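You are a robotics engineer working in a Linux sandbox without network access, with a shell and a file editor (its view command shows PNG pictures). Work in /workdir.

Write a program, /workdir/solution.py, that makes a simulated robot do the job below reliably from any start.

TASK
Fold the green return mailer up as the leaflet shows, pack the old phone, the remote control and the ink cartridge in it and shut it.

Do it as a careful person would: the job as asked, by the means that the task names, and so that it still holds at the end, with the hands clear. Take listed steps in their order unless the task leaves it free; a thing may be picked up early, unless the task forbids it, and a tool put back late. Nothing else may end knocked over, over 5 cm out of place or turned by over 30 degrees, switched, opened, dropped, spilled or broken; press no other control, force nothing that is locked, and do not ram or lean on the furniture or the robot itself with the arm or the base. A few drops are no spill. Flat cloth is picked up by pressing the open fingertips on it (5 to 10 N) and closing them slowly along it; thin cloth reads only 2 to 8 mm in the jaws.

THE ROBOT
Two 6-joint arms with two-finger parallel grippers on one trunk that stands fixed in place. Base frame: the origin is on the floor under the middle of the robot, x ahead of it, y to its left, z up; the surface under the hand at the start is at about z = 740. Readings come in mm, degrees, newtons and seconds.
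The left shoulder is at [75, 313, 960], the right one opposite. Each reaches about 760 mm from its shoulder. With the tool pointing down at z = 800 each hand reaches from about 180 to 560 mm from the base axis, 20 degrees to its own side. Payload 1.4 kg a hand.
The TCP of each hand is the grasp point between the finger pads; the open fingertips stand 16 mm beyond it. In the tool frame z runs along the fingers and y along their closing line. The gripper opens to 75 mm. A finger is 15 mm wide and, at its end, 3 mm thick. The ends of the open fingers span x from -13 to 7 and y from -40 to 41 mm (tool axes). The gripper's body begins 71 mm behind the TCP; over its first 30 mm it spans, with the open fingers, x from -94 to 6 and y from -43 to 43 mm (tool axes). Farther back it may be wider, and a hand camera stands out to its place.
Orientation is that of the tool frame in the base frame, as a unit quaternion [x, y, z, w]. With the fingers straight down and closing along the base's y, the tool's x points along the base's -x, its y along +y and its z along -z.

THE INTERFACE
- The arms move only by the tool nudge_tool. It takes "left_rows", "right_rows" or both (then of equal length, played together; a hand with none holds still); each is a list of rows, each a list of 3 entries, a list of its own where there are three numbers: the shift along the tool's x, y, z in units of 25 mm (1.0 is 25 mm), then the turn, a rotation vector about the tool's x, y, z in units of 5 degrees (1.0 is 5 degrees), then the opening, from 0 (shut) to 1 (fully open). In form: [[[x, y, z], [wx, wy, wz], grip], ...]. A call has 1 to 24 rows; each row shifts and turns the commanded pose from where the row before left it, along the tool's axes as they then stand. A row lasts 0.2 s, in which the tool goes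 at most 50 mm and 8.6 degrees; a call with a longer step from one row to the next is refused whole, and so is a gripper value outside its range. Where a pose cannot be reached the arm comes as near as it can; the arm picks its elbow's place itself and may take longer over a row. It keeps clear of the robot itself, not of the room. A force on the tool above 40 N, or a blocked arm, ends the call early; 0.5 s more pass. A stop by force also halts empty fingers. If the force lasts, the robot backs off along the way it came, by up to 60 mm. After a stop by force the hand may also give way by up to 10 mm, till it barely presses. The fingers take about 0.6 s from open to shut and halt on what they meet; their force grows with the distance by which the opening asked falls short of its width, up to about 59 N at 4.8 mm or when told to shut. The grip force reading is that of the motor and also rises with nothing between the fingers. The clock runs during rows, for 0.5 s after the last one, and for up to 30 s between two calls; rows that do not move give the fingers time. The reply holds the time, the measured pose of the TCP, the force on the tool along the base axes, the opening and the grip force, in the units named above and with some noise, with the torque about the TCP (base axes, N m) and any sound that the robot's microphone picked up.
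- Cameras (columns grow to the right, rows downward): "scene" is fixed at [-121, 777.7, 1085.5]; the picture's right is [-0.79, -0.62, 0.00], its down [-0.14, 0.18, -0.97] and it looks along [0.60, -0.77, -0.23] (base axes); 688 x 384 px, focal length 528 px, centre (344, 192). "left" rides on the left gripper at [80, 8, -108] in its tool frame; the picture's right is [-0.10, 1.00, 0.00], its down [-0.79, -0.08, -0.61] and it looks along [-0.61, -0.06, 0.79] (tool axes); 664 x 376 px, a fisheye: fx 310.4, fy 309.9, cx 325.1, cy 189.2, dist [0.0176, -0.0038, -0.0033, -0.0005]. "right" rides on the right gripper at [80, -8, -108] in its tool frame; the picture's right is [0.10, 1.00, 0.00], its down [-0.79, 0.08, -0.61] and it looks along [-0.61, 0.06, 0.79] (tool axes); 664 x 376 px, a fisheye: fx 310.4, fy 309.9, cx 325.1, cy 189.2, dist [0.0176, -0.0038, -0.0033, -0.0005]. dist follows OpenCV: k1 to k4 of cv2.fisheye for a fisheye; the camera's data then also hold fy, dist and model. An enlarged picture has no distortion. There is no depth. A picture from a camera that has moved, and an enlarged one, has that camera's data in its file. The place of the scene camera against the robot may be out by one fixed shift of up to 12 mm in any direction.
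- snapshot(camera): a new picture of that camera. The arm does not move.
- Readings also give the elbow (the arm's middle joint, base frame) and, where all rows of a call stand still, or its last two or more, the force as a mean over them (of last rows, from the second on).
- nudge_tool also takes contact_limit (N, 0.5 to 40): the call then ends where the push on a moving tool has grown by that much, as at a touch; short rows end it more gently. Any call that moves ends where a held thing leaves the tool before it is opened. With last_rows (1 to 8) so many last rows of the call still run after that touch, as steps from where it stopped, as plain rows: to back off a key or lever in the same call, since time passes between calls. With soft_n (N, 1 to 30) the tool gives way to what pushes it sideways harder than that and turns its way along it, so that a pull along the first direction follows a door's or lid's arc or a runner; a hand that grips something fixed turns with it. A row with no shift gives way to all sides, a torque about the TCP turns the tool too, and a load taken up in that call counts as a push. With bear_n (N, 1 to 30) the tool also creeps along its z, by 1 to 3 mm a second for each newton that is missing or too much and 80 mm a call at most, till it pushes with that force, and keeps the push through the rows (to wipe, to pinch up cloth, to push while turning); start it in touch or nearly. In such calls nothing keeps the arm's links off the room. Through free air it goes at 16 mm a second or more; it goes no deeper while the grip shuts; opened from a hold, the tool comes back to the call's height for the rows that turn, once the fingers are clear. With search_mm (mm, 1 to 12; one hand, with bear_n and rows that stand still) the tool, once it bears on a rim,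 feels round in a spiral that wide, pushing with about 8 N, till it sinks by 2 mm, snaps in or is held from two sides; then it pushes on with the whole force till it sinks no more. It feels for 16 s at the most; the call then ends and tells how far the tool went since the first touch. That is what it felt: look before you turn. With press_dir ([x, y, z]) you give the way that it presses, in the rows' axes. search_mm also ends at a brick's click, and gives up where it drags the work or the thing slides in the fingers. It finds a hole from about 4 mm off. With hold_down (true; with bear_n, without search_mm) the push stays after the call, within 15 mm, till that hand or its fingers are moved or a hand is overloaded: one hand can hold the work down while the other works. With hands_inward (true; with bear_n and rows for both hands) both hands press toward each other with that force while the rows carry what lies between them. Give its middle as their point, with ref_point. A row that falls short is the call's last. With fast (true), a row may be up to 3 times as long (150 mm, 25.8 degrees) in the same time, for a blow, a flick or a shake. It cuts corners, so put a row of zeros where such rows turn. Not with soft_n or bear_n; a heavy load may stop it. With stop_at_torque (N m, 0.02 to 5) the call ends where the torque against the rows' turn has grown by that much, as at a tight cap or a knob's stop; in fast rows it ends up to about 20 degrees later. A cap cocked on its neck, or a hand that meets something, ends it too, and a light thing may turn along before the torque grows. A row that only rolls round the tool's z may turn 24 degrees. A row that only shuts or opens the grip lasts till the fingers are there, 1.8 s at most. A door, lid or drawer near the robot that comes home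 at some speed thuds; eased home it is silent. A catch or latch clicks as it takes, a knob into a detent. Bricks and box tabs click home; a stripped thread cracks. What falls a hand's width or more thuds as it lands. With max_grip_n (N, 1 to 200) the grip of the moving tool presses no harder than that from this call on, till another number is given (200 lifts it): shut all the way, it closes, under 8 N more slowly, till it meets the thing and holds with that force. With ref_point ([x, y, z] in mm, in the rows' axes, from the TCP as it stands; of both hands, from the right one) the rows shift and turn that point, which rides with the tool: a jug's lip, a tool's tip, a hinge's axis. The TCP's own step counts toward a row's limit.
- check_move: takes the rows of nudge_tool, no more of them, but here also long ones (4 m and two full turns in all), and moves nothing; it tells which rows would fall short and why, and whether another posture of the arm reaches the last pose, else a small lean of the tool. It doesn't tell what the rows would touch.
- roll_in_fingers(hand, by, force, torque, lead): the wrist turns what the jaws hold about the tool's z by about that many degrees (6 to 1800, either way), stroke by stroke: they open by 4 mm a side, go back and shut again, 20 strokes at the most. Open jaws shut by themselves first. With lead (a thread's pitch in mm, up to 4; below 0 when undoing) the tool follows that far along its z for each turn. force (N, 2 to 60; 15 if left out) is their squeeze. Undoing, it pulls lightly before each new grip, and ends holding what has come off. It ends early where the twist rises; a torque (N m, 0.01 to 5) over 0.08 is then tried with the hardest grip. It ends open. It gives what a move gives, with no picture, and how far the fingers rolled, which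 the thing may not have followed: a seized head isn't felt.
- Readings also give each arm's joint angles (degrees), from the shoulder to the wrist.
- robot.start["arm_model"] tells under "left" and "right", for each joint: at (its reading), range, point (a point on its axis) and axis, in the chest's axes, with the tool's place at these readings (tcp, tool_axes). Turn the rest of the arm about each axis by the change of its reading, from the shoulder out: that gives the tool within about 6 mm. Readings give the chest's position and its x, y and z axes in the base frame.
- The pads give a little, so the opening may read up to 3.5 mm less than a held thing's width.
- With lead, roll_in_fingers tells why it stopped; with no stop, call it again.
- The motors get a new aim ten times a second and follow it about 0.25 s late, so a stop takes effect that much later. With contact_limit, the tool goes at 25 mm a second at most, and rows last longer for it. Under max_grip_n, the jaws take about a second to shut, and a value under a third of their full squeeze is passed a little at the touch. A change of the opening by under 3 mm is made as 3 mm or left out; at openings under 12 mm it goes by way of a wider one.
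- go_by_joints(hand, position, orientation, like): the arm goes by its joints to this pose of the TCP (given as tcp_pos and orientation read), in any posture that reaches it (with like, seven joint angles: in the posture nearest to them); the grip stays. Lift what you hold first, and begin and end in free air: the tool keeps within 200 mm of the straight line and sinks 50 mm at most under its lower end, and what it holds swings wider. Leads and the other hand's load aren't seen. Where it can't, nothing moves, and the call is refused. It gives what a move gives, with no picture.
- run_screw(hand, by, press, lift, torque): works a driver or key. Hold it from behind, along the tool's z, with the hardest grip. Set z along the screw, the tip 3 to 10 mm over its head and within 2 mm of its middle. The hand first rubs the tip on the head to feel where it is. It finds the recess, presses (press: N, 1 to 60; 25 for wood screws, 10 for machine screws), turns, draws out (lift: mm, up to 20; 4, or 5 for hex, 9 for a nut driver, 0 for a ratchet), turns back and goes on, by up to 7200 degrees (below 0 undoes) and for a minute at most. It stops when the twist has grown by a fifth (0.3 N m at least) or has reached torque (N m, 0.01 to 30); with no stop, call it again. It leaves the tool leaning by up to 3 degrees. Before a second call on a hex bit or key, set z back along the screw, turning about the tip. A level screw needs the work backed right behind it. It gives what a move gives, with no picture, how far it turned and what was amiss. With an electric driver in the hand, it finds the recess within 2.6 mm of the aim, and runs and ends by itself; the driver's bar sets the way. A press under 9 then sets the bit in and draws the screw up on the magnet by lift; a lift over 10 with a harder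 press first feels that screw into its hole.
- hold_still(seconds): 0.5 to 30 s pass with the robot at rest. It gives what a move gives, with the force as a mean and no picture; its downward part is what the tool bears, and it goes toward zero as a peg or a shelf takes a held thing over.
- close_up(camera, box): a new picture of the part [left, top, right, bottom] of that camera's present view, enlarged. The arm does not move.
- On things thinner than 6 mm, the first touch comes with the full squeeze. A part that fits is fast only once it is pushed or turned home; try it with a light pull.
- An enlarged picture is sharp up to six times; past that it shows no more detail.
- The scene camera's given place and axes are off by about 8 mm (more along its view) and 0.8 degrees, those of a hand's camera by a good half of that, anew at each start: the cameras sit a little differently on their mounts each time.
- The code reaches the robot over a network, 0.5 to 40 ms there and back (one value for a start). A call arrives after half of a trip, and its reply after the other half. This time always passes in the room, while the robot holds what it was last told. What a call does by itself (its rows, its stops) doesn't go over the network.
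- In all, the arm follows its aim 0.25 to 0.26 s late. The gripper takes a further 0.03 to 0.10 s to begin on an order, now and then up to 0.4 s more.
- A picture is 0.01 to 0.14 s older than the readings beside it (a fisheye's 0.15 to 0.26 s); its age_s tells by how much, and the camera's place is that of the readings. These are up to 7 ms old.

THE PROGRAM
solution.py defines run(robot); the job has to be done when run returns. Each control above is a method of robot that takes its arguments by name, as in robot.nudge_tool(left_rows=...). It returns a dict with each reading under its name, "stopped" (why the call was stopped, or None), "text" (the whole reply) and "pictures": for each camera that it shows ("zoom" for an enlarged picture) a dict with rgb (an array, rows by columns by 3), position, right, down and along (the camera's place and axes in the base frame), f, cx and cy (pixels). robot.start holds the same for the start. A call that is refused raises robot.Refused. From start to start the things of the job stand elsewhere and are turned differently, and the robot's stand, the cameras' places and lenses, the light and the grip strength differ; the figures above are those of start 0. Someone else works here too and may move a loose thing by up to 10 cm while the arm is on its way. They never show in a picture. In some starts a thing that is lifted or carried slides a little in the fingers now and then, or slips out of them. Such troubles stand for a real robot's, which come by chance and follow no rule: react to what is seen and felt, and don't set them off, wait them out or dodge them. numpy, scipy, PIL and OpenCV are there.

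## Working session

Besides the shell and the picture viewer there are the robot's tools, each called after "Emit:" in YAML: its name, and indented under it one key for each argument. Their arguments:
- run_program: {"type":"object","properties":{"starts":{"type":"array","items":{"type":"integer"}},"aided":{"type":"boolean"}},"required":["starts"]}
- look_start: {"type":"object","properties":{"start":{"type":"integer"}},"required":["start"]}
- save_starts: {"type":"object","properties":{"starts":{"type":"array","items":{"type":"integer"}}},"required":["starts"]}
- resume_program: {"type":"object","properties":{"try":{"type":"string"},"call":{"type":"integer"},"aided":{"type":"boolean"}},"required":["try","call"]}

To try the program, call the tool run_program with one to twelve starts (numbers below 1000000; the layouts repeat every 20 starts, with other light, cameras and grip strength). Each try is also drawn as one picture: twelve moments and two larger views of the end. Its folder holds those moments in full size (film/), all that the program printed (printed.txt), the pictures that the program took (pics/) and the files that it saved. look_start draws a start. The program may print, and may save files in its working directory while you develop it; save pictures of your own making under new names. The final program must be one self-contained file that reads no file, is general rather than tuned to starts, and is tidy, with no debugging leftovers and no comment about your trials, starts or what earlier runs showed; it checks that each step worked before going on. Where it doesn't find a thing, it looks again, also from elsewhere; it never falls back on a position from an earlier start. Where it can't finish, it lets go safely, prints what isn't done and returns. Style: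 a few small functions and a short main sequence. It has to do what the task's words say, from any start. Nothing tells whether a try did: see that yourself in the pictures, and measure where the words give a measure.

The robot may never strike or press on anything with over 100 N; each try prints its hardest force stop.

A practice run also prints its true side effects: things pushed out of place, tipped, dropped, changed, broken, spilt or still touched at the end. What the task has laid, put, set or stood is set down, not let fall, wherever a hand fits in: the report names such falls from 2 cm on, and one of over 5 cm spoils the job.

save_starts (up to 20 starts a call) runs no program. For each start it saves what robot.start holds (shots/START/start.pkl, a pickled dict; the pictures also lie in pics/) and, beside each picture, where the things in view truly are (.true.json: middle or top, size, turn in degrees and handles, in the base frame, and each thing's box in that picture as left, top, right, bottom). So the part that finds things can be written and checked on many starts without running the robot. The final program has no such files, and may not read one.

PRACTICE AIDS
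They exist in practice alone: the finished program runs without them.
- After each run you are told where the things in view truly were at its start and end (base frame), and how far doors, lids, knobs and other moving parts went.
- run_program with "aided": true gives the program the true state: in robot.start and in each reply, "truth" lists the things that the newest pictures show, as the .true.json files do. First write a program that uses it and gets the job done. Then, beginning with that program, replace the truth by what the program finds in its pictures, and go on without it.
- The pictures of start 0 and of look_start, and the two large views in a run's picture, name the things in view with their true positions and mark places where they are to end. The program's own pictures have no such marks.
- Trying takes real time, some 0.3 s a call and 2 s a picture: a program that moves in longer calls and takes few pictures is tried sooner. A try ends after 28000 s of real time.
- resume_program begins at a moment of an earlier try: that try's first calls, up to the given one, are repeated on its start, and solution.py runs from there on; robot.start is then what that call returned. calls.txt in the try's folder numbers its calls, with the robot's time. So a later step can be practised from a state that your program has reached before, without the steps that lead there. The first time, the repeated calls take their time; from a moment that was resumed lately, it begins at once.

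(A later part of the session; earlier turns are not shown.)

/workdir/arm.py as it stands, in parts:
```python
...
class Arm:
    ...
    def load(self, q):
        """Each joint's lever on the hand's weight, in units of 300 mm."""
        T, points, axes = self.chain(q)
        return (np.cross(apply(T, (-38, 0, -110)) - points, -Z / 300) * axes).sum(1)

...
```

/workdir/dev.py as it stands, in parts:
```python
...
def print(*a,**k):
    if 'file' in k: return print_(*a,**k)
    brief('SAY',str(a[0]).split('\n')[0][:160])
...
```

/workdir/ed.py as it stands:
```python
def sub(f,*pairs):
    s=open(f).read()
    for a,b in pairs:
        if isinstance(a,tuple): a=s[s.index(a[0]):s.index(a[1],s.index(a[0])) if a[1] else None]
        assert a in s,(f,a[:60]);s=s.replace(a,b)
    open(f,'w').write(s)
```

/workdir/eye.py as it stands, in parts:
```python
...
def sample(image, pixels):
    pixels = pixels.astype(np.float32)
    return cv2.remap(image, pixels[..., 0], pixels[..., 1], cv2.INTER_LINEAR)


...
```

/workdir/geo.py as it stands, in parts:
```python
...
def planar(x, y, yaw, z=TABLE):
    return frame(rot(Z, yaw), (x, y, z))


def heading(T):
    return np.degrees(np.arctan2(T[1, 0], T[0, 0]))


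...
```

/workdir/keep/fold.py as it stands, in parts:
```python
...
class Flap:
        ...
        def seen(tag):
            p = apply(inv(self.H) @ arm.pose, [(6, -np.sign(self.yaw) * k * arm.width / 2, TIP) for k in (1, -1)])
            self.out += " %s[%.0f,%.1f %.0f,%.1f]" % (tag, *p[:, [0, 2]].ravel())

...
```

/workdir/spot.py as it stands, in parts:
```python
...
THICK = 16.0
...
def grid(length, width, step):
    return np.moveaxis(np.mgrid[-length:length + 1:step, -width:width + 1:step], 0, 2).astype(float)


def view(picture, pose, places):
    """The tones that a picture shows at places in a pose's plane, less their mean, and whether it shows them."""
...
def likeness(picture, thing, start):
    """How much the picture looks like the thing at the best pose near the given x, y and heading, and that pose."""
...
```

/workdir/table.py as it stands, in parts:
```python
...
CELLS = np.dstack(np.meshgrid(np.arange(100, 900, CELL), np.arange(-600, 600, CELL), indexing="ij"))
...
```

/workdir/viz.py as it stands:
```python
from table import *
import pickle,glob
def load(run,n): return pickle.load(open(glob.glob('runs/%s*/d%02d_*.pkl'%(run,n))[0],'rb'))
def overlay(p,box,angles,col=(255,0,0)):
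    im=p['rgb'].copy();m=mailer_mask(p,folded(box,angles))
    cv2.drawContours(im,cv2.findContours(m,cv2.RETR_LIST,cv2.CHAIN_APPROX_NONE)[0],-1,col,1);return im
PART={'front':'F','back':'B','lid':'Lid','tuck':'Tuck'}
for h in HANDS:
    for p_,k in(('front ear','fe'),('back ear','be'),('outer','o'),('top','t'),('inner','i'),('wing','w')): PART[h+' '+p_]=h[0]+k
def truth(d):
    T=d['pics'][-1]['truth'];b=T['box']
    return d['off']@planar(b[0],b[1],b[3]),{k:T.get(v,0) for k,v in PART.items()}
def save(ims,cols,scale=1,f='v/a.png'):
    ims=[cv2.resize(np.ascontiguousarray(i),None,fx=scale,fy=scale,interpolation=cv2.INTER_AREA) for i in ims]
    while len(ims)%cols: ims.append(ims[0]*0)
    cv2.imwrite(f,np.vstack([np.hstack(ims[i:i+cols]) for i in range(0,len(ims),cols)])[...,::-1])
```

View /workdir/v/a.png

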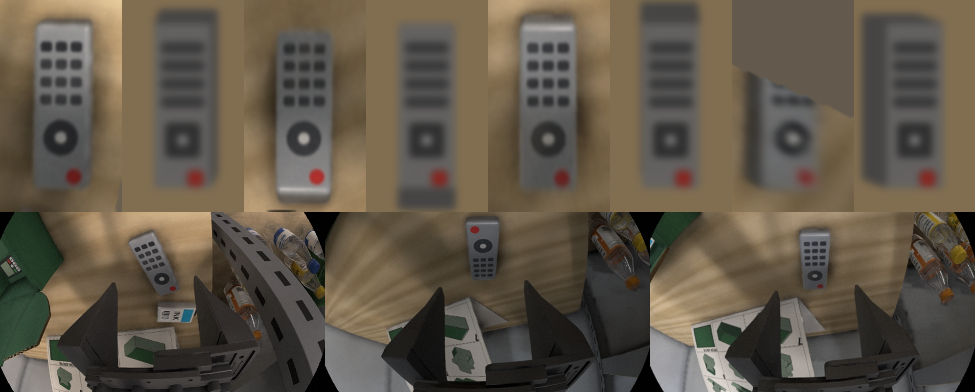

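```bash
cd /workdir && cat spot.py && cat things.py
```

```text
from tray import *
# ------------------------------------------------------- finding the things

THICK = 16.0
WOOD, BLACK = (130, 110, 80), (35, 35, 35)
LOOKS = {  # each top as rectangles: from and to along it, from and to across it, colour
    "old phone": [(-51, 51, -22, 22, BLACK), (-48, -6, -18, 18, (105, 105, 100)), (9, 42, -17, 17, (95, 105, 85)),
                  (-2, 5, -17, -6, (130, 35, 30)), (-2, 5, -4, 4, (140, 140, 140)), (-2, 5, 6, 17, (40, 100, 50))],
    "remote control": [(-55, 55, -19, 19, (100, 98, 97)), *[(u, u + 7, -14, 14, (55, 55, 55)) for u in (-42, -30, -18, -6)],
                       (12, 34, -11, 11, (45, 45, 45)), (19, 27, -4, 4, (120, 120, 120)), (44, 53, 4, 13, (140, 35, 30))],
    "ink cartridge": [(-36, 36, -24, 24, (180, 172, 162)), (-27, -12, -14, 14, (125, 120, 115)), (36, 41, -2, 18, BLACK),
                      (-3, 9, -16, 16, (115, 110, 105)), (14, 33, -21, 21, (30, 120, 145))]}


def tones(rgb):
    """Brightness and two tints, as logarithms, so that the light only shifts them."""
    return np.log(np.float32(rgb) + 6) @ np.float32([[0.33, 1, 0], [0.33, -1, -1.5], [0.33, 0, 1.5]])


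def portrait(thing, places, sides=(0, 0)):
    """The tones at places on and round a thing whose sides show by that much, and which places count."""
    canvas, (*_, length, _, width, body) = np.full((160, 160, 3), WOOD, np.float32), LOOKS[thing][0]
    for shift in np.linspace(0, sides, 12).round().astype(int):
        cv2.rectangle(canvas, 80 + shift[::-1] - (width, length), 79 + shift[::-1] + (width, length), np.multiply(body, 0.7), -1)
    for u0, u1, v0, v1, colour in LOOKS[thing]:
        canvas[80 + u0:80 + u1, 80 + v0:80 + v1] = colour
    counts = np.all(np.abs(places) <= np.add(LOOKS[thing][0][1:4:2], 8), axis=-1)
    return sample(cv2.GaussianBlur(tones(canvas), (0, 0), 2.5), places[..., ::-1] + 79.5), np.float32(counts)


def grid(length, width, step):
    return np.moveaxis(np.mgrid[-length:length + 1:step, -width:width + 1:step], 0, 2).astype(float)


def view(picture, pose, places):
    """The tones that a picture shows at places in a pose's plane, less their mean, and whether it shows them."""
    if "tones" not in picture:
        picture["tones"] = tones(cv2.GaussianBlur(picture["rgb"], (0, 0), 1))
    points = apply(picture["into"] @ pose, places @ np.eye(2, 3))
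    pixels = project(picture, points)
    seen = sample(picture["clear"], pixels) * (points[..., 2] > 0)
    return centred(sample(picture["tones"], pixels), seen), seen


def centred(patch, seen):
    return (patch - np.float32(np.tensordot(seen, patch, 2) / (seen.sum() + 1))) * seen[..., None]


def likeness(picture, thing, start):
    """How much the picture looks like the thing at the best pose near the given x, y and heading, and that pose."""
    places = grid(*np.add(LOOKS[thing][0][1:4:2], 7), 2)
    eye = inv(picture["into"] @ planar(*start))[:3, 3]
    model = portrait(thing, places, THICK * eye[:2] / eye[2])[0]

    def score(x):
        patch, seen = view(picture, planar(*x, TABLE + THICK), places)
        a, b = cv2.GaussianBlur(patch, (0, 0), 1), centred(model, seen)
        return 2 * np.sum(a * b) / (np.sum(a * a + b * b) + 1) * min(1, seen.mean() + 0.2)

    x = climb(score, start, (3, 1))
    return score(x), x


def sightings(picture, thing, edge):
    """The places in a picture that look most like the thing, each with its likeness."""
    top, seen = view(picture, planar(0, 0, 0, TABLE + THICK), CELLS)
    fit = ((cv2.blur(seen, (11, 11)) > 0.85) & (CELLS[..., 1] < edge))[15:-15, 15:-15]
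    best = []
    for angle in range(0, 360, 20):
        model, counts = portrait(thing, grid(15 * CELL, 15 * CELL, CELL) @ rot(Z, angle)[:2, :2])
        match = np.nan_to_num(cv2.matchTemplate(top, model, cv2.TM_CCOEFF_NORMED, mask=counts), posinf=0) * fit
        i, j = np.unravel_index(match.argmax(), match.shape)
        best.append((match[i, j], *CELLS[i + 15, j + 15], angle))
    return [likeness(picture, thing, start[1:]) for start in sorted(best)[-4:]]


def find(rig, pictures, thing, near=None):
    """The pose of a thing if the pictures show it; a pose where it is expected is tried too."""
    tried = [sighting for picture in pictures for sighting in sightings(picture, thing, rig.edge)]
    if near is not None:
        tried.append(likeness(pictures[0], thing, (*near[:2, 3], heading(near))))
    score, x = max(tried, key=lambda sighting: sighting[0])
    return planar(*x) if score > 0.67 else None
from spot import *
# ------------------------------------------------------------------ packing

SEARCH_VIEWS = [(290, 230, 950, 0, 0), (340, 220, 940, 25, 0), (290, 230, 980, 0, 40), (340, 250, 980, 35, 20),
                (330, 210, 990, 25, -30), (330, 115, 990, 0, 0)]


def search_table(rig, things):
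    """Look from ever more places till the things are found, and give their poses."""
    spots = {}
    for x, v, z, lean, yaw in SEARCH_VIEWS:
        rig.move(speed=40, **{name: tool((x, rig.box[1, 3] + s * v, z), lean, 180, s * yaw) for name, s in SIDE.items()})
        rig.hold(1)
        pictures = [rig.look(name) for name in HANDS]
        for thing in things:
            if thing not in spots and (spot := find(rig, pictures, thing)) is not None:
                spots[thing] = spot
        if len(spots) == len(things):
            break
    park(rig, *HANDS)
    return spots


def hover(rig, name, thing, spot, grasp):
    """Come over a thing with the open hand and look again, till it lies where it is expected."""
    for _ in range(4):
        pose = grasp(spot)
        approach(rig, 1, **{name: frame(p=30 * unit(pose[:3, 0] * (1, 1, 0)) + 70 * Z) @ pose})
        rig.hold(2)
        expected, spot = spot, find(rig, [rig.look(name)], thing, spot)
        check(spot is not None, "the %s is not where it was seen" % thing)
        if np.linalg.norm(gap(expected, spot)[:2]) < 25:
            return spot
    raise Failed("the %s does not lie still" % thing)


def tow(rig, name, thing, spot, goal):
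    """Draw a thing over the table by a fingertip on its top."""
    arm = rig[name]

    def easy(pose):
        q, miss = arm.solve(pose, arm.aim)
        return miss < 0.5 and q[2] > 45

    def on_top(spot):
        top, out = spot[:3, 3] + THICK * Z, np.degrees(np.arctan2(*(spot[:2, 3] - arm.points[0, :2])[::-1]))
        if top[0] < 330:
            return standing(top, yaw=-SIDE[name] * 80)
        poses = [standing(top, lean, out + 180, out) for lean in range(10, 56, 5)]
        return next((p for p in poses if easy(p) and easy(raised(p, 70))), poses[-1])

    spot = hover(rig, name, thing, spot, on_top)
    rig.move(speed=10, grips={name: 0}, **{name: raised(on_top(spot), 50)})
    set_down(rig, 4, **{name: on_top(spot)})
    rig.move(speed=10, pushes={name: -4 * Z + 2 * unit(goal - spot[:3, 3])}, **{name: standing(goal + (THICK - 0.5) * Z)})
    rig.hold(1)
    lift(rig, 60, name)
    return planar(*goal[:2], heading(spot))


def pick(rig, name, thing, spot):
    """Take a thing by its long sides and lift it a little."""
    arm = rig[name]

    def grasp(spot):
        yaw = SIDE[name] * ((SIDE[name] * heading(spot) + 125) % 180 - 125)
        return tool(spot[:3, 3] + 3 * Z, yaw=yaw)

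    spot = hover(rig, name, thing, spot, lambda spot: tool(spot[:3, 3] + 3 * Z))
    rig.move(speed=25, **{name: [raised(grasp(spot), 60), raised(grasp(spot), 30)]})
    rig.settle(name, within=2, tries=2)
    rig.move(speed=8, **{name: grasp(spot)})
    rig.squeeze(name, 35)
    rig.move(speed=10, **{name: raised(grasp(spot), 20)})
    check(30 < arm.width < 54, "the %s is not in the fingers" % thing)


def lay_in(rig, name, level):
    """Carry the held thing over the side wall and set it down on those that lie in the tray."""
    s, arm, width = SIDE[name], rig[name], rig[name].width
    lean, v = 17 - 2 * level, -8

    def at(u, v, z):
        return rig.box @ tool((u, v, z), lean, 180, -s * 90)

    z = CARD + THICK * level + 3 + width / 2 * np.sin(np.radians(lean))
    for way in (at(-20, s * 235, 25), [at(-12, s * 180, 100), at(8, v, 100)]):
        rig.move(speed=20, **{name: way})
        check(abs(arm.width - width) < 5, "the thing slipped out")
    rig.settle(name, within=2, tries=2)
    rig.move(speed=8, **{name: at(16, v, z + 10)})
    rig.settle(name, within=1.5, tries=2)
    rig.move(speed=3, **{name: at(16, v, z - 1)})
    rig.hold(3, **{name: (width + 9) / 75})
    rig.move(speed=12, **{name: [at(16, v, z + 20), at(4, v, 110)]})
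    rig.move(speed=30, **{name: at(-10, s * 200, 130)})


def put_back(rig, name, beside):
    """Set a thing that is still in the fingers down on the table."""
    arm = rig[name]
    if arm.grip == 0 and arm.width > 30:
        rig.move(speed=15, **{name: [aloft(arm.goal), tool(beside + 150 * Z), tool(beside + 8 * Z)]})


def fetch(rig, thing, spot, level):
    """Make room for the arm, draw the thing up beside the tray and put it in."""
    name = HANDS[int(spot[1, 3] < rig.box[1, 3])]
    s, shoulder = SIDE[name], rig[name].points[0]
    passing = np.interp(420, (shoulder[0], spot[0, 3]), (shoulder[1], spot[1, 3]))
    limit = max(min(s * passing - 225, rig.edge - 305 if s > 0 else np.inf), -100)
    if s * rig.box[1, 3] > limit + 12:
        place_tray(rig, 350, s * limit)
    beside = np.array([320, rig.box[1, 3] + s * 245, TABLE])
    if np.linalg.norm(spot[:3, 3] - beside) > 30:
        spot = tow(rig, name, thing, spot, beside)
    pick(rig, name, thing, spot)
    try:
        lay_in(rig, name, level)
    finally:
        put_back(rig, name, beside)


def pack(rig):
    """Put the things in one by one, looking for them anew each time; one that slipped may lie in the tray already."""
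    missing = list(LOOKS)
    for _ in range(12):
        spots = search_table(rig, missing)
        for thing in list(spots):
            if np.all(np.abs(apply(inv(rig.box), spots[thing][:3, 3])[:2]) < (75, 100)):
                missing.remove(thing)
                del spots[thing]
        if spots:
            thing = min(spots, key=lambda thing: (spots[thing][1, 3] > rig.box[1, 3], spots[thing][0, 3]))
            try:
                fetch(rig, thing, spots[thing], len(LOOKS) - len(missing))
                missing.remove(thing)
            except (Failed, rig.robot.Refused) as trouble:
                print("packing the %s: %s" % (thing, trouble))
                back_off(rig, *HANDS)
        track(rig)
        if not missing:
            return
    raise Failed("packing the " + " and the ".join(missing))
```

```bash
cd /workdir && cat t4.py t5.py t7.py; cat L.sh s.sh b.sh f.sh; wc -l geo.py arm.py eye.py card.py moves.py table.py fold.py tray.py spot.py things.py lid.py job.py
```

```text
from spot import *
import pickle,glob,time,sys
K={'old phone':'phon','remote control':'cont','ink cartridge':'cart'}
R=[];t0=time.time()
fs=sorted(glob.glob('runs/*/d*_things.pkl'))
for f in fs[int(sys.argv[1])::int(sys.argv[2])]:
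    d=pickle.load(open(f,'rb'))
    for n,p in enumerate(d['pics']):
        for th,k in K.items():
            t=d['pics'][-1]['truth'].get(k)
            if not t: continue
            T=d['off']@planar(t[0],t[1],t[3],756)
            L=LOOKS[th][0];seen=view(p,T,grid(L[1],L[3],4))[1].mean()
            S=sightings(p,th,d["edge"])
            R.append(dict(f=f,n=n,k=k,t=(*T[:2,3],heading(T),t[2]),seen=seen,S=S,dist=np.linalg.norm(apply(p['into'],T[:3,3])),box=d['box'],edge=d['edge'],N=len(d['pics'])))
print(len(R),time.time()-t0)
pickle.dump(R,open('v/R%s.pkl'%sys.argv[1],'wb'))
import pickle,glob,numpy as np
R=sum((pickle.load(open(f,'rb')) for f in glob.glob('v/R?.pkl')),[])
for k in('phon','cont','cart'):
    tp=[];fp=[];err=[];miss=[]
    for r in R:
        if r['k']!=k: continue
        t=r['t'];good=[(s,x) for s,x in r['S'] if np.hypot(*(x[:2]-t[:2]))<(25 if t[3]<752 else 70) and (abs((x[2]-t[2]+180)%360-180)<25)]
        bad=[(s,x) for s,x in r['S'] if np.hypot(*(x[:2]-t[:2]))>70]
        if r['seen']>0.9 and t[3]<749 and r['dist']<480:
            s=max([s for s,x in good],default=0);tp.append(s)
            if s<0.7: miss.append((r['f'][5:-11],r['n'],round(s,2),int(r['dist'])))
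            if good: x=max(good,key=lambda g:g[0])[1];err.append([*(x[:2]-t[:2]),(x[2]-t[2]+180)%360-180])
        if bad: s,x=max(bad,key=lambda g:g[0]);fp.append((round(s,2),x.round().tolist(),r['f'][5:-11],r['n']))
    print(k,len(tp),np.percentile(tp,[0,5,10,25,50,75,100]).round(2),'err',np.mean(err,0).round(1),np.std(err,0).round(1))
    print('  miss',miss[:8]);print('  fp',[f[0] for f in sorted(fp)[-12:]],sorted(fp)[-3:])
from spot import *
import pickle,glob
ims=[];M=np.linalg.inv(np.float32([[0.33, 1, 0], [0.33, -1, -1.5], [0.33, 0, 1.5]]));full=[]
for run in ('079_start87','079_start96','079_start82','079_start99'):
  for f in sorted(glob.glob('runs/%s/d*_things.pkl'%run)):
    d=pickle.load(open(f,'rb'));p=d['pics'][0];t=p['truth']['cont']
    if len(d['pics'])>1 and '99' not in run: continue
    T=d['off']@planar(t[0],t[1],t[3]);s,x=likeness(p,'remote control',(*T[:2,3],heading(T)));print(f,s,x)
    G=grid(70,40,1);eye=inv(p['into']@planar(*x))[:3,3];m=portrait('remote control',G,16*eye[:2]/eye[2])[0]
    ims+=[(np.exp((view(p,planar(*x,756),G)[0]+m.mean((0,1)))@M)-6).clip(0,255).astype(np.uint8),(np.exp(m@M)-6).clip(0,255).astype(np.uint8)];full.append(p['rgb']);break
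from viz import save
a=np.hstack([cv2.resize(i,None,fx=1.5,fy=1.5) for i in ims]);b=np.hstack([cv2.resize(i,(a.shape[1]//3,180)) for i in full[:3]])
save([np.vstack([a[:,:b.shape[1]],b])],1)
#!/bin/bash
awk -v a=$2 -v b=$3 '$1+0>=a && $1+0<=b && $1!="##"' /workdir/runs/$1*/log.txt | grep -v '^[0-9]* hold<\(settle\|mark\|tour\)' | grep "${5:-.}" | cut -c1-${4:-130}
#!/bin/bash
# only the troubles of the newest N tries
for d in $(ls -d /workdir/runs/* | tail -${1:-1}); do echo "== $(basename $d)"; grep '^##' $d/log.txt | cut -c4- | python3 -c "
import sys,re
last=''
for l in sys.stdin:
    l=l.rstrip().replace('crease_flaps','cf').replace('a move was cut short: ','')
    m=re.search(r' e(\S+),(\S+),(\S+) q(\S+)',l)
    if m and max(abs(float(m[1])),abs(float(m[2])))<5 and abs(float(m[3]))<2.5 and float(m[4])>=.9 and not last.startswith('SAY'):
        bad=[a for a in re.findall(r'(\w+)=(-?\d+)/(-?\d+)',l) if abs(int(a[1])-int(a[2]))>12]
        if not bad: last=l;t=l.split()[0];continue
    if l.startswith('things'):
        w=l.split();e=re.findall(r'e(-?\d+),(-?\d+),',l)
        if not .6<float(w[3])<.75 and all(abs(int(a))<15 and abs(int(b))<15 for a,b in e): continue
    if l.startswith('!'): continue
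    if l.startswith('END'): l=re.sub(r'[\x27:,{}]','',l)
    print(l[:${2:-170}]);last=l
"; done
#!/bin/bash
cd /workdir && python3 build.py geo.py arm.py eye.py card.py moves.py table.py fold.py tray.py spot.py things.py lid.py dev.py exp.py && python3 -c "import ast;ast.parse(open('solution.py').read())"
#!/bin/bash
cd /workdir && python3 build.py geo.py arm.py eye.py card.py moves.py table.py fold.py tray.py spot.py things.py lid.py job.py && python3 -c "import ast;ast.parse(open('solution.py').read())"
   96 geo.py
  291 arm.py
  158 eye.py
  118 card.py
  141 moves.py
  116 table.py
  180 fold.py
  130 tray.py
   83 spot.py
  144 things.py
  121 lid.py
   17 job.py
 1595 total
```

```bash
cd /workdir && python3 t7.py; cat geo.py | sed -n 1,96p | grep -n "^def \|^[A-Z]"; ls runs/*/d*_things.pkl | wc -l
```

```text
runs/079_start87/d19_things.pkl 0.5562366 [478.70769458 256.78174982  11.58383891]
runs/079_start96/d21_things.pkl 0.6476314 [582.98743627  97.32287361 154.33664004]
runs/079_start82/d21_things.pkl 0.65840894 [568.5235267  172.42871517 -18.15457438]
runs/079_start99/d20_things.pkl 0.67291254 [556.79046009 310.0665238  -56.71183335]
10:X, Y, Z = np.eye(3)
11:DOWN = np.diag([-1.0, 1.0, -1.0])
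12:TABLE = 740.0
13:HANDS = ("left", "right")
14:SIDE = {"left": 1, "right": -1}
21:def check(condition, trouble):
26:def unit(v):
31:def rot(axis, degrees):
35:def rotvec(R):
39:def frame(R=np.eye(3), p=(0, 0, 0)):
45:def inv(T):
49:def apply(T, points):
53:def hinge(point, axis, degrees):
58:def twist(x):
62:def gap(A, B):
67:def blend(A, B, t):
72:def planar(x, y, yaw, z=TABLE):
76:def heading(T):
80:def square(axes):
85:def minimise(misses, x, soft, rounds):
136
```

View /workdir/v/a.png

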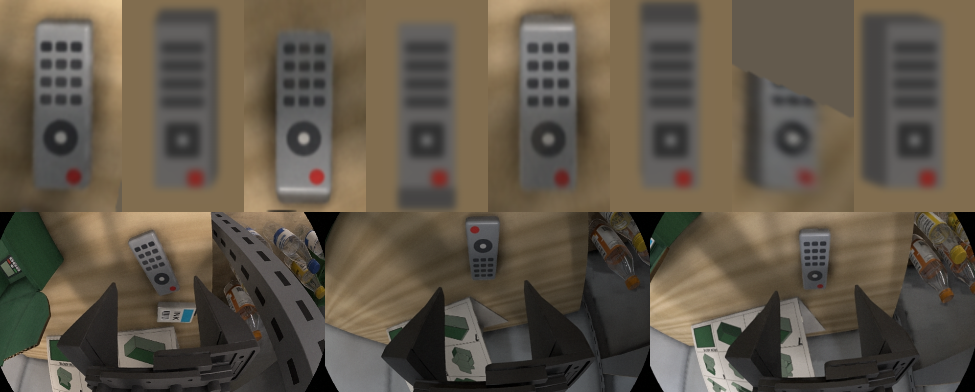

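```bash
cd /workdir && cp spot.py spot_old.py && python3 - <<'E'
from ed import sub
sub('spot.py',
('''*[(u, u + 7, -14, 14, (55, 55, 55)) for u in (-42, -30, -18, -6)],
                       (12, 34, -11, 11, (45, 45, 45)), (19, 27, -4, 4, (120, 120, 120)), (44, 53, 4, 13, (140, 35, 30))],''',
'''(12, 35, -7, 7, (45, 45, 45)), (16, 31, -11, 11, (45, 45, 45)),
                       *[(u, u + 7, v, v + 7, (40, 40, 40)) for u in (-42, -30, -18, -6) for v in (-14, -4, 7)],
                       (20, 27, -3, 4, (135, 135, 135)), (44, 53, 4, 13, (140, 35, 30))],'''),
('''def centred(patch, seen):
    return (patch - np.float32(np.tensordot(seen, patch, 2) / (seen.sum() + 1))) * seen[..., None]
''','''def centred(patch, seen, reach=REACH):
    """A patch less its mean nearby, which takes out shadows and sheen."""
    mean = cv2.blur(patch * seen[..., None], (reach, reach)) / (cv2.blur(seen, (reach, reach))[..., None] + 1e-3)
    return (patch - mean) * seen[..., None]
'''),
('THICK = 16.0\n','THICK = 16.0\nimport os\nREACH=int(os.environ.get("REACH",25));DARK=float(os.environ.get("DARK",.7));BL=float(os.environ.get("BL",2.5))\n'),
('np.multiply(body, 0.7)','np.multiply(body, DARK)'),('(0, 0), 2.5)','(0, 0), BL)'))
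E
cat > t8.py <<'E'
from spot import *
import pickle,glob,sys
K={'phon':'old phone','cont':'remote control','cart':'ink cartridge'}
R=sum((pickle.load(open(f,'rb')) for f in glob.glob('v/R?.pkl')),[])
TP={k:[] for k in K};FP={k:[] for k in K}
jobs={}
for k in K:
    rs=[r for r in R if r['k']==k]
    tp=[r for r in rs if r['seen']>.9 and r['t'][3]<749 and r['dist']<480]
    for r in tp[::max(1,len(tp)//25)]: jobs.setdefault(r['f'],[]).append((TP,k,r['n'],r['t'][:3]))
    bad=sorted([(s,i,tuple(x)) for i,r in enumerate(rs) for s,x in r['S'] if np.hypot(*(x[:2]-r['t'][:2]))>70])[-20:]
    for s,i,x in bad: jobs.setdefault(rs[i]['f'],[]).append((FP,k,rs[i]['n'],x))
for f in glob.glob('runs/079_start*/d*_things.pkl')[::3]:
    jobs.setdefault(f,[]).append((TP,'cont',0,None))
for f,js in jobs.items():
    d=pickle.load(open(f,'rb'))
    for D,k,n,x in js:
        p=d['pics'][n]
        if x is None:
            t=p['truth'].get('cont')
            if not t: continue
            T=d['off']@planar(t[0],t[1],t[3]);x=(*T[:2,3],heading(T))
            if view(p,planar(*x,756),grid(55,19,4))[1].mean()<.8: continue
        D[k].append(likeness(p,K[k],x)[0])
for k in K: print(k,len(TP[k]),np.percentile(TP[k],[0,5,10,25,50]).round(2),'fp',np.sort(FP[k])[-5:].round(2))
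E
for c in "25 .7 2.5" "15 .7 2.5" "25 1 2.5" "19 .9 2"; do set -- $c; (echo $c; REACH=$1 DARK=$2 BL=$3 python3 t8.py) > v/o_$1_$2.txt & done; wait; cat v/o_*.txt; rm v/o_*.txt
```

```text
15 .7 2.5
phon 13 [0.78 0.78 0.78 0.79 0.85] fp [0.28 0.29 0.3  0.3  0.3 ]
cont 33 [0.27 0.76 0.77 0.78 0.8 ] fp [0.34 0.34 0.34 0.34 0.37]
cart 23 [0.69 0.83 0.84 0.89 0.9 ] fp [0.33 0.33 0.34 0.36 0.36]
19 .9 2
phon 13 [0.78 0.78 0.78 0.79 0.85] fp [0.29 0.29 0.32 0.32 0.32]
cont 33 [0.08 0.67 0.7  0.72 0.77] fp [0.34 0.34 0.36 0.38 0.38]
cart 23 [0.74 0.78 0.79 0.86 0.87] fp [0.4  0.4  0.41 0.41 0.41]
25 .7 2.5
phon 13 [0.86 0.86 0.86 0.86 0.87] fp [0.42 0.42 0.45 0.45 0.45]
cont 33 [0.15 0.75 0.76 0.76 0.79] fp [0.47 0.47 0.47 0.49 0.49]
cart 23 [0.79 0.84 0.85 0.91 0.92] fp [0.42 0.42 0.42 0.43 0.43]
25 1 2.5
phon 13 [0.84 0.84 0.84 0.85 0.88] fp [0.37 0.39 0.39 0.4  0.4 ]
cont 33 [0.03 0.66 0.7  0.72 0.76] fp [0.44 0.49 0.49 0.51 0.51]
cart 23 [0.8  0.8  0.81 0.86 0.88] fp [0.48 0.48 0.49 0.49 0.49]
```

```bash
cd /workdir && python3 - <<'E'
from ed import sub
sub('spot.py',
('import os\nREACH=int(os.environ.get("REACH",25));DARK=float(os.environ.get("DARK",.7));BL=float(os.environ.get("BL",2.5))\n',''),
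('np.multiply(body, DARK)','np.multiply(body, 0.7)'),('(0, 0), BL)','(0, 0), 2.5)'),
('''def centred(patch, seen, reach=REACH):''','def centred(patch, seen, reach=15):'),
('''def view(picture, pose, places):''','def view(picture, pose, places, reach=15):'),
('centred(sample(picture["tones"], pixels), seen), seen','centred(sample(picture["tones"], pixels), seen, reach), seen'),
('TABLE + THICK), CELLS)','TABLE + THICK), CELLS, 41)'),
('score > 0.67','score > 0.56'))
E
grep -n "CELL" table.py | head -3; rm v/R?.pkl; (timeout 570 python3 t4.py 0 3 & timeout 570 python3 t4.py 1 3; wait); python3 t5.py
```

```text
8:CELL = 4
9:CELLS = np.dstack(np.meshgrid(np.arange(100, 900, CELL), np.arange(-600, 600, CELL), indexing="ij"))
55:        points = apply(picture["into"], np.dstack([CELLS, np.full(CELLS.shape[:2], TABLE + height)]))
411 395.7613980770111
564 517.6806018352509
phon 37 [0.   0.61 0.77 0.78 0.84 0.85 0.9 ] err [ 2.9 -0.3  0.1] [2.5 2.6 0.6]
  miss [('075_start53/d15', 5, 0, 424), ('075_start51/d25', 5, 0, 342)]
  fp [np.float32(0.34), np.float32(0.34), np.float32(0.34), np.float32(0.35), np.float32(0.35), np.float32(0.36), np.float32(0.38), np.float32(0.39), np.float32(0.39), np.float32(0.39), np.float32(0.46), np.float32(0.46)] [(np.float32(0.39), [828.0, 104.0, 322.0], '076_start59/d26', 0), (np.float32(0.46), [218.0, 63.0, 89.0], '075_start53/d29', 0), (np.float32(0.46), [219.0, 63.0, 88.0], '075_start53/d25', 0)]
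cont 82 [0.7  0.76 0.77 0.78 0.81 0.84 0.88] err [2.  2.1 0.3] [3.7 2.2 0.7]
  miss [('076_start42/d25', 0, np.float32(0.7), 369)]
  fp [np.float32(0.38), np.float32(0.38), np.float32(0.39), np.float32(0.39), np.float32(0.41), np.float32(0.42), np.float32(0.44), np.float32(0.45), np.float32(0.46), np.float32(0.46), np.float32(0.46), np.float32(0.46)] [(np.float32(0.46), [224.0, -108.0, 91.0], '075_start53/d15', 4), (np.float32(0.46), [224.0, -104.0, 90.0], '075_start53/d19', 4), (np.float32(0.46), [224.0, -104.0, 91.0], '075_start53/d31', 4)]
cart 71 [0.   0.42 0.83 0.89 0.9  0.92 0.95] err [ 2.3  0.8 -0.6] [2.5 2.6 1. ]
  miss [('076_start59/d26', 0, 0, 174), ('076_start59/d30', 0, 0, 174), ('076_start59/d34', 0, 0, 173), ('076_start59/d38', 0, 0, 174)]
  fp [np.float32(0.35), np.float32(0.36), np.float32(0.36), np.float32(0.36), np.float32(0.39), np.float32(0.39), np.float32(0.4), np.float32(0.41), np.float32(0.41), np.float32(0.43), np.float32(0.46), np.float32(0.57)] [(np.float32(0.43), [809.0, 290.0, 283.0], '076_start59/d30', 0), (np.float32(0.46), [818.0, 291.0, 269.0], '076_start59/d34', 0), (np.float32(0.57), [798.0, 293.0, 253.0], '076_start59/d38', 0)]
```

```bash
cd /workdir && cat tray.py && cat moves.py
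```

```text
from fold import *
# --------------------------------------------------------- building the tray

WORK_X = 365


def raise_back_wall(rig, name, start, end):
    """Take the back wall, which stands at `start` degrees, by the ear on the hand's side and turn it up."""
    s, arm, helper = SIDE[name], rig[name], rig[other(name)]
    grasp = tool((88 + start / 5, s * 95.5, 22), end - 47, 0, 0)

    def turned(angle):
        return rig.box @ hinge((56.5, 0, CARD / 2), Y, -angle) @ grasp

    pinch(rig, name, turned(start), 0.4)
    arm.pusher = apply(inv(grasp), (56.5, s * 95, 0))
    if start:
        slide = planar(WORK_X + 5, rig.box[1, 3], 0) @ inv(rig.box)
        rig.move(speed=6, **{hand.name: slide @ hand.goal for hand in (arm, helper) if hand.width < 10})
        rig.box = slide @ rig.box
        if helper.width < 10:
            let_go(rig, helper.name)
    rig.move(speed=8, pushes={name: -3 * Z}, **{name: turned(start + 3)})
    rig.move(speed=8, pushes={name: -5 * Z}, **{name: [turned(a) for a in np.linspace(start + 8, end, 6)]})
    rig.hold(1)
    check(arm.width > 1.2, "the back wall's ear slipped away")
    rig.box, rig.angle["back"] = frame(p=gap(arm.goal, arm.pose)[:3] * (1, 1, 0)) @ rig.box, end - 3


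def side_wall(rig, name, u, tilt):
    s = SIDE[name]
    return Flap(rig, name, name + " outer", (u, s * 98.2, s * 90), 73.2, -s * 90, tilt=tilt)


def roll(rig, name):
    """With the open fingers astride a curled side, raise its outer wall and roll its inner wall into the tray."""
    flap = side_wall(rig, name, -5, 25)
    outer = rig.angle[name + " outer"]
    slope = min(outer + rig.angle.get(name + " top", 0) + rig.angle[name + " inner"], 160)

    def on_inner_wall(first, second, lean, off=0):
        first = max(first, outer)
        x, _, z = rot(Y, -first) @ X * 76.5 + rot(Y, -max(first + second, slope)) @ X * 42
        return flap.tip(x + off, z, lean, 31)

    behind = on_inner_wall(0, 0, 48, 40)
    rig.move(speed=30, grips={name: 62 / 75}, **{name: [raised(behind, 70), behind]})
    for angles in ((0, 0, 48), (outer + 8, 58, 48), (58, 66, 46), (72, 70, 42), (85, 74, 37)):
        flap.go(8, on_inner_wall(*angles), (-1.5, 0, 0))
    flap.go(8, flap.tip(-50, 80, 30, 31), (-1.5, 0, 0))
    rig.angle.update({name + " outer": 50, name + " top": 36, name + " inner": 74})
    for z, lean, width in ((48, 12, 55), (42, 0, 48), (30, 0, 38), (18, 0, 28)):
        rig.move(speed=5, grips={name: width / 75}, pushes={name: flap.H[:3, :3] @ (-1, 0, -2)},
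                 **{name: flap.tip(1.4, z, lean, -width / 2)})
    rig.move(speed=5, **{name: flap.tip(1.4, 20, 0, -7)})
    rig.hold(4, **{name: 12 / 75})


def latch(rig, name):
    """Bring the tabs over their slots with the fingers and press on the wall's top with the palm till they click."""
    flap, arm = side_wall(rig, name, 10, 35), rig[name]

    def bear(force, z=8):
        flap.go(3, [flap.tip(1.4, z, 0, -5)] * 3, force * np.array([-0.1, -0.1 * SIDE[name], -1]))
        rig.hold(2)

    arm.pusher, rig.heard = np.array([6, 0, -66]), []
    for squeeze, limit in ((4, 30), (7, 31), (4, 32), (14, 33)):
        bear(0, 16)
        rig.squeeze(name, squeeze)
        check(arm.width > 6, "the inner wall is not between the fingers")
        for force in (6, 12, 16, 19, 22, 24, 26, 28):
            bear(force)
            if np.linalg.norm(arm.force) > limit:
                break
        rig.hold(20, **{name: 13 / 75})
        if "click" in str(rig.heard):
            break
    rig.robot.hold_still(seconds=6)
    bear(0, 16)
    check("click" in str(rig.heard), "the tabs did not click")
    rig.angle.update({name + " outer": 90, name + " top": 87, name + " inner": 93, "front": 88, "back": 89})
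    rig.latched.add(name)
    let_go(rig, name)


def roll_and_latch(rig, name):
    track(rig, [name], [name + " outer", name + " inner"])
    roll(rig, name)
    latch(rig, name)


def build_side(rig, name):
    """Roll one side over the ears while the other hand holds the back wall up, or the finished side."""
    holder = other(name)
    if holder in rig.latched:
        pinch(rig, holder, side_wall(rig, holder, 5, 35).tip(1.4, 26, 0, -5), 0.45, 15)
        if rig.box[0, 3] < WORK_X - 5:
            rig.box = planar(WORK_X + 5, rig.box[1, 3], 0)
            rig.move(speed=6, **{holder: side_wall(rig, holder, 5, 35).tip(1.4, 26, 0, -5)})
        rig.bear(**{holder: -5 * Z})
    else:
        if rig.angle.get("back", 0) < 30:
            raise_back_wall(rig, name, 0, 47)
        raise_back_wall(rig, holder, rig.angle["back"], 90)
    attempt(rig, "rolling the %s side" % name, lambda: name in rig.latched, roll_and_latch, name, hands=[name],
            worked=[name + " outer", name + " inner"])
    let_go(rig, holder)


def build_tray(rig):
    first = near_hand(rig)
    for name in (first, other(first)):
        attempt(rig, "building the %s side" % name, lambda: name in rig.latched, build_side, name, worked=["back", name + " outer"])


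def slide_tray(rig, goal):
    """Pinch the front wall and slide the tray over the table."""
    name = near_hand(rig)
    grasp = tool((-57, SIDE[name] * 45, 50), yaw=-SIDE[name] * 90)
    pinch(rig, name, rig.box @ grasp, 0.4, 30)
    rig.move(speed=8, **{name: goal @ grasp})
    rig.settle(name, within=2, tries=3)
    rig.box = goal
    let_go(rig, name, 60)


def place_tray(rig, x, y):
    goal = planar(x, y, 0)
    attempt(rig, "sliding the tray", lambda: stands_at(rig, goal, 12), slide_tray, goal)
from card import *
# --------------------------------------------------------------- basic moves


def other(name):
    return HANDS[name == "left"]


def tool(p, lean=0, toward=0, yaw=0, at=(0, 0, TIP)):
    """The hand with its point `at` on p, turned by yaw and leaning toward the heading `toward`."""
    R = rot(rot(Z, toward) @ Y, lean) @ rot(Z, yaw) @ DOWN
    return frame(R, np.array(p, float) - R @ np.array(at, float))


def standing(p, lean=0, toward=0, yaw=0):
    """The shut hand with the lowest corner of its fingertips at the height of p."""
    pose = tool(p, lean, toward, yaw)
    lowest = apply(pose, [(x, y, TIP) for x in (-5, 6) for y in (-2.5, 2.5)])[:, 2].min()
    return frame(p=(p[2] - lowest) * Z) @ pose


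def raised(pose, height):
    return frame(p=height * Z) @ pose


def aloft(pose):
    return raised(pose, max(0, TABLE + 150 - pose[2, 3]))


def approach(rig, grip, **poses):
    """Come to the poses from above."""
    rig.move(speed=40, grips={name: grip for name in poses},
             **{name: [aloft(blend(rig[name].goal, pose, 0.85)), pose] for name, pose in poses.items()})


def press(rig, force, **poses):
    approach(rig, 0, **{name: raised(p, 40) for name, p in poses.items()})
    set_down(rig, force, **poses)


def set_down(rig, force, **poses):
    """Set shut fingertips down from above and keep them bearing down."""
    rig.move(speed=12, **{name: raised(p, 6) for name, p in poses.items()})
    rig.settle(*poses, within=1.5, tries=2)
    rig.move(speed=4, **{name: raised(p, -0.5) for name, p in poses.items()})
    for share in (min(3, force), force):
        rig.bear(**{name: -share * Z for name in poses})


def lift(rig, height, *names):
    """Stop bearing down and rise."""
    for name in names:
        rig[name].push, rig[name].pusher = 0 * Z, TIP * Z
    rig.move(speed=15, **{name: raised(rig[name].goal, height) for name in names})


def pinch(rig, name, grasp, opening=0.5, force=200):
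    """Come along the fingers' length and take card between them."""
    approach(rig, opening, **{name: grasp @ frame(p=-60 * Z)})
    rig.settle(name, within=2, tries=2)
    rig.move(speed=12, **{name: grasp})
    rig.squeeze(name, force)
    check(rig[name].width > 1.2, "the fingers found no card")


def let_go(rig, name, back=85, wider=18):
    """Open a pinch, draw the fingers back along their length, but hardly toward the trunk, and park."""
    arm = rig[name]
    arm.relax()
    rig.hold(2)
    rig.hold(3, **{name: max(arm.grip, min(1, (arm.width + wider) / 75))})
    arm.relax()
    arm.pusher, away = TIP * Z, -arm.goal[:3, 2]
    away[0] = max(away[0], np.interp(arm.goal[0, 3], (330, 400), (0, -0.6)))
    rig.move(speed=20, **{name: frame(p=back * unit(away)) @ arm.goal})
    park(rig, name)


def lookout(rig, name):
    s = SIDE[name]
    return tool((320, np.clip(rig.box[1, 3], -120, 40) + s * 250, TABLE + 220), 20, s * 100, -s * 80)


def park(rig, *names):
    """Go up and aside, to where the hands' cameras see the mailer."""
    names = [name for name in names if np.abs(gap(rig[name].goal, lookout(rig, name))).max() > 25]
    for name in names:
        rig[name].push, rig[name].pusher = 0 * Z, TIP * Z
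    try:
        if names:
            rig.move(speed=40, **{name: aloft(rig[name].goal) for name in names})
            rig.move(speed=40, grips={name: 1 for name in names}, **{name: lookout(rig, name) for name in names})
    except Failed:
        for name in names:
            rig[name].aim = rig[name].solve(lookout(rig, name), rig[name].home)[0]
    for name in names:
        rig.anchor(name)


def track(rig, hands=HANDS, worked=()):
    """Look where the mailer is and how far its panels are folded."""
    park(rig, *hands)
    angles = {**{part: 0 for part in worked}, **rig.angle}
    for turn in (0, 25, -25):
        if turn:
            rig.move(speed=40, **{name: raised(lookout(rig, name), 30) @ frame(rot(Z, turn)) for name in hands})
        pictures = [rig.look(name) for name in hands]
        for anywhere in (False, True):
            box, angle, quality = fit_mailer(pictures, rig.box, angles, worked, anywhere)
            if quality > 0.88:
                rig.box, rig.angle = box, angle
                return
    raise Failed("the mailer is not to be seen as it should be")


def attempt(rig, what, done, step, *args, hands=HANDS, worked=()):
    """Repeat a step till it has worked, with a look at the mailer after each go."""
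    for _ in range(4):
        if done():
            return
        try:
            step(rig, *args)
        except (Failed, rig.robot.Refused) as trouble:
            print("%s: %s" % (what, trouble))
            back_off(rig, *sorted(hands, key=lambda name: name not in what))
        track(rig, hands, worked)
    check(done(), what)


def back_off(rig, *names):
    """After a mishap: let go of everything and draw back."""
    for name in names:
        arm = rig[name]
        for _ in range(3):
            try:
                if np.abs(gap(arm.pose, lookout(rig, name))).max() > 25:
                    let_go(rig, name, 70 * (arm.pose[2, 3] < TABLE + 230), 75)
                break
            except (Failed, rig.robot.Refused):
                arm.aim = arm.solve(frame(p=(15, 0, 20)) @ arm.pose, arm.q)[0]
                rig.anchor(name)
```

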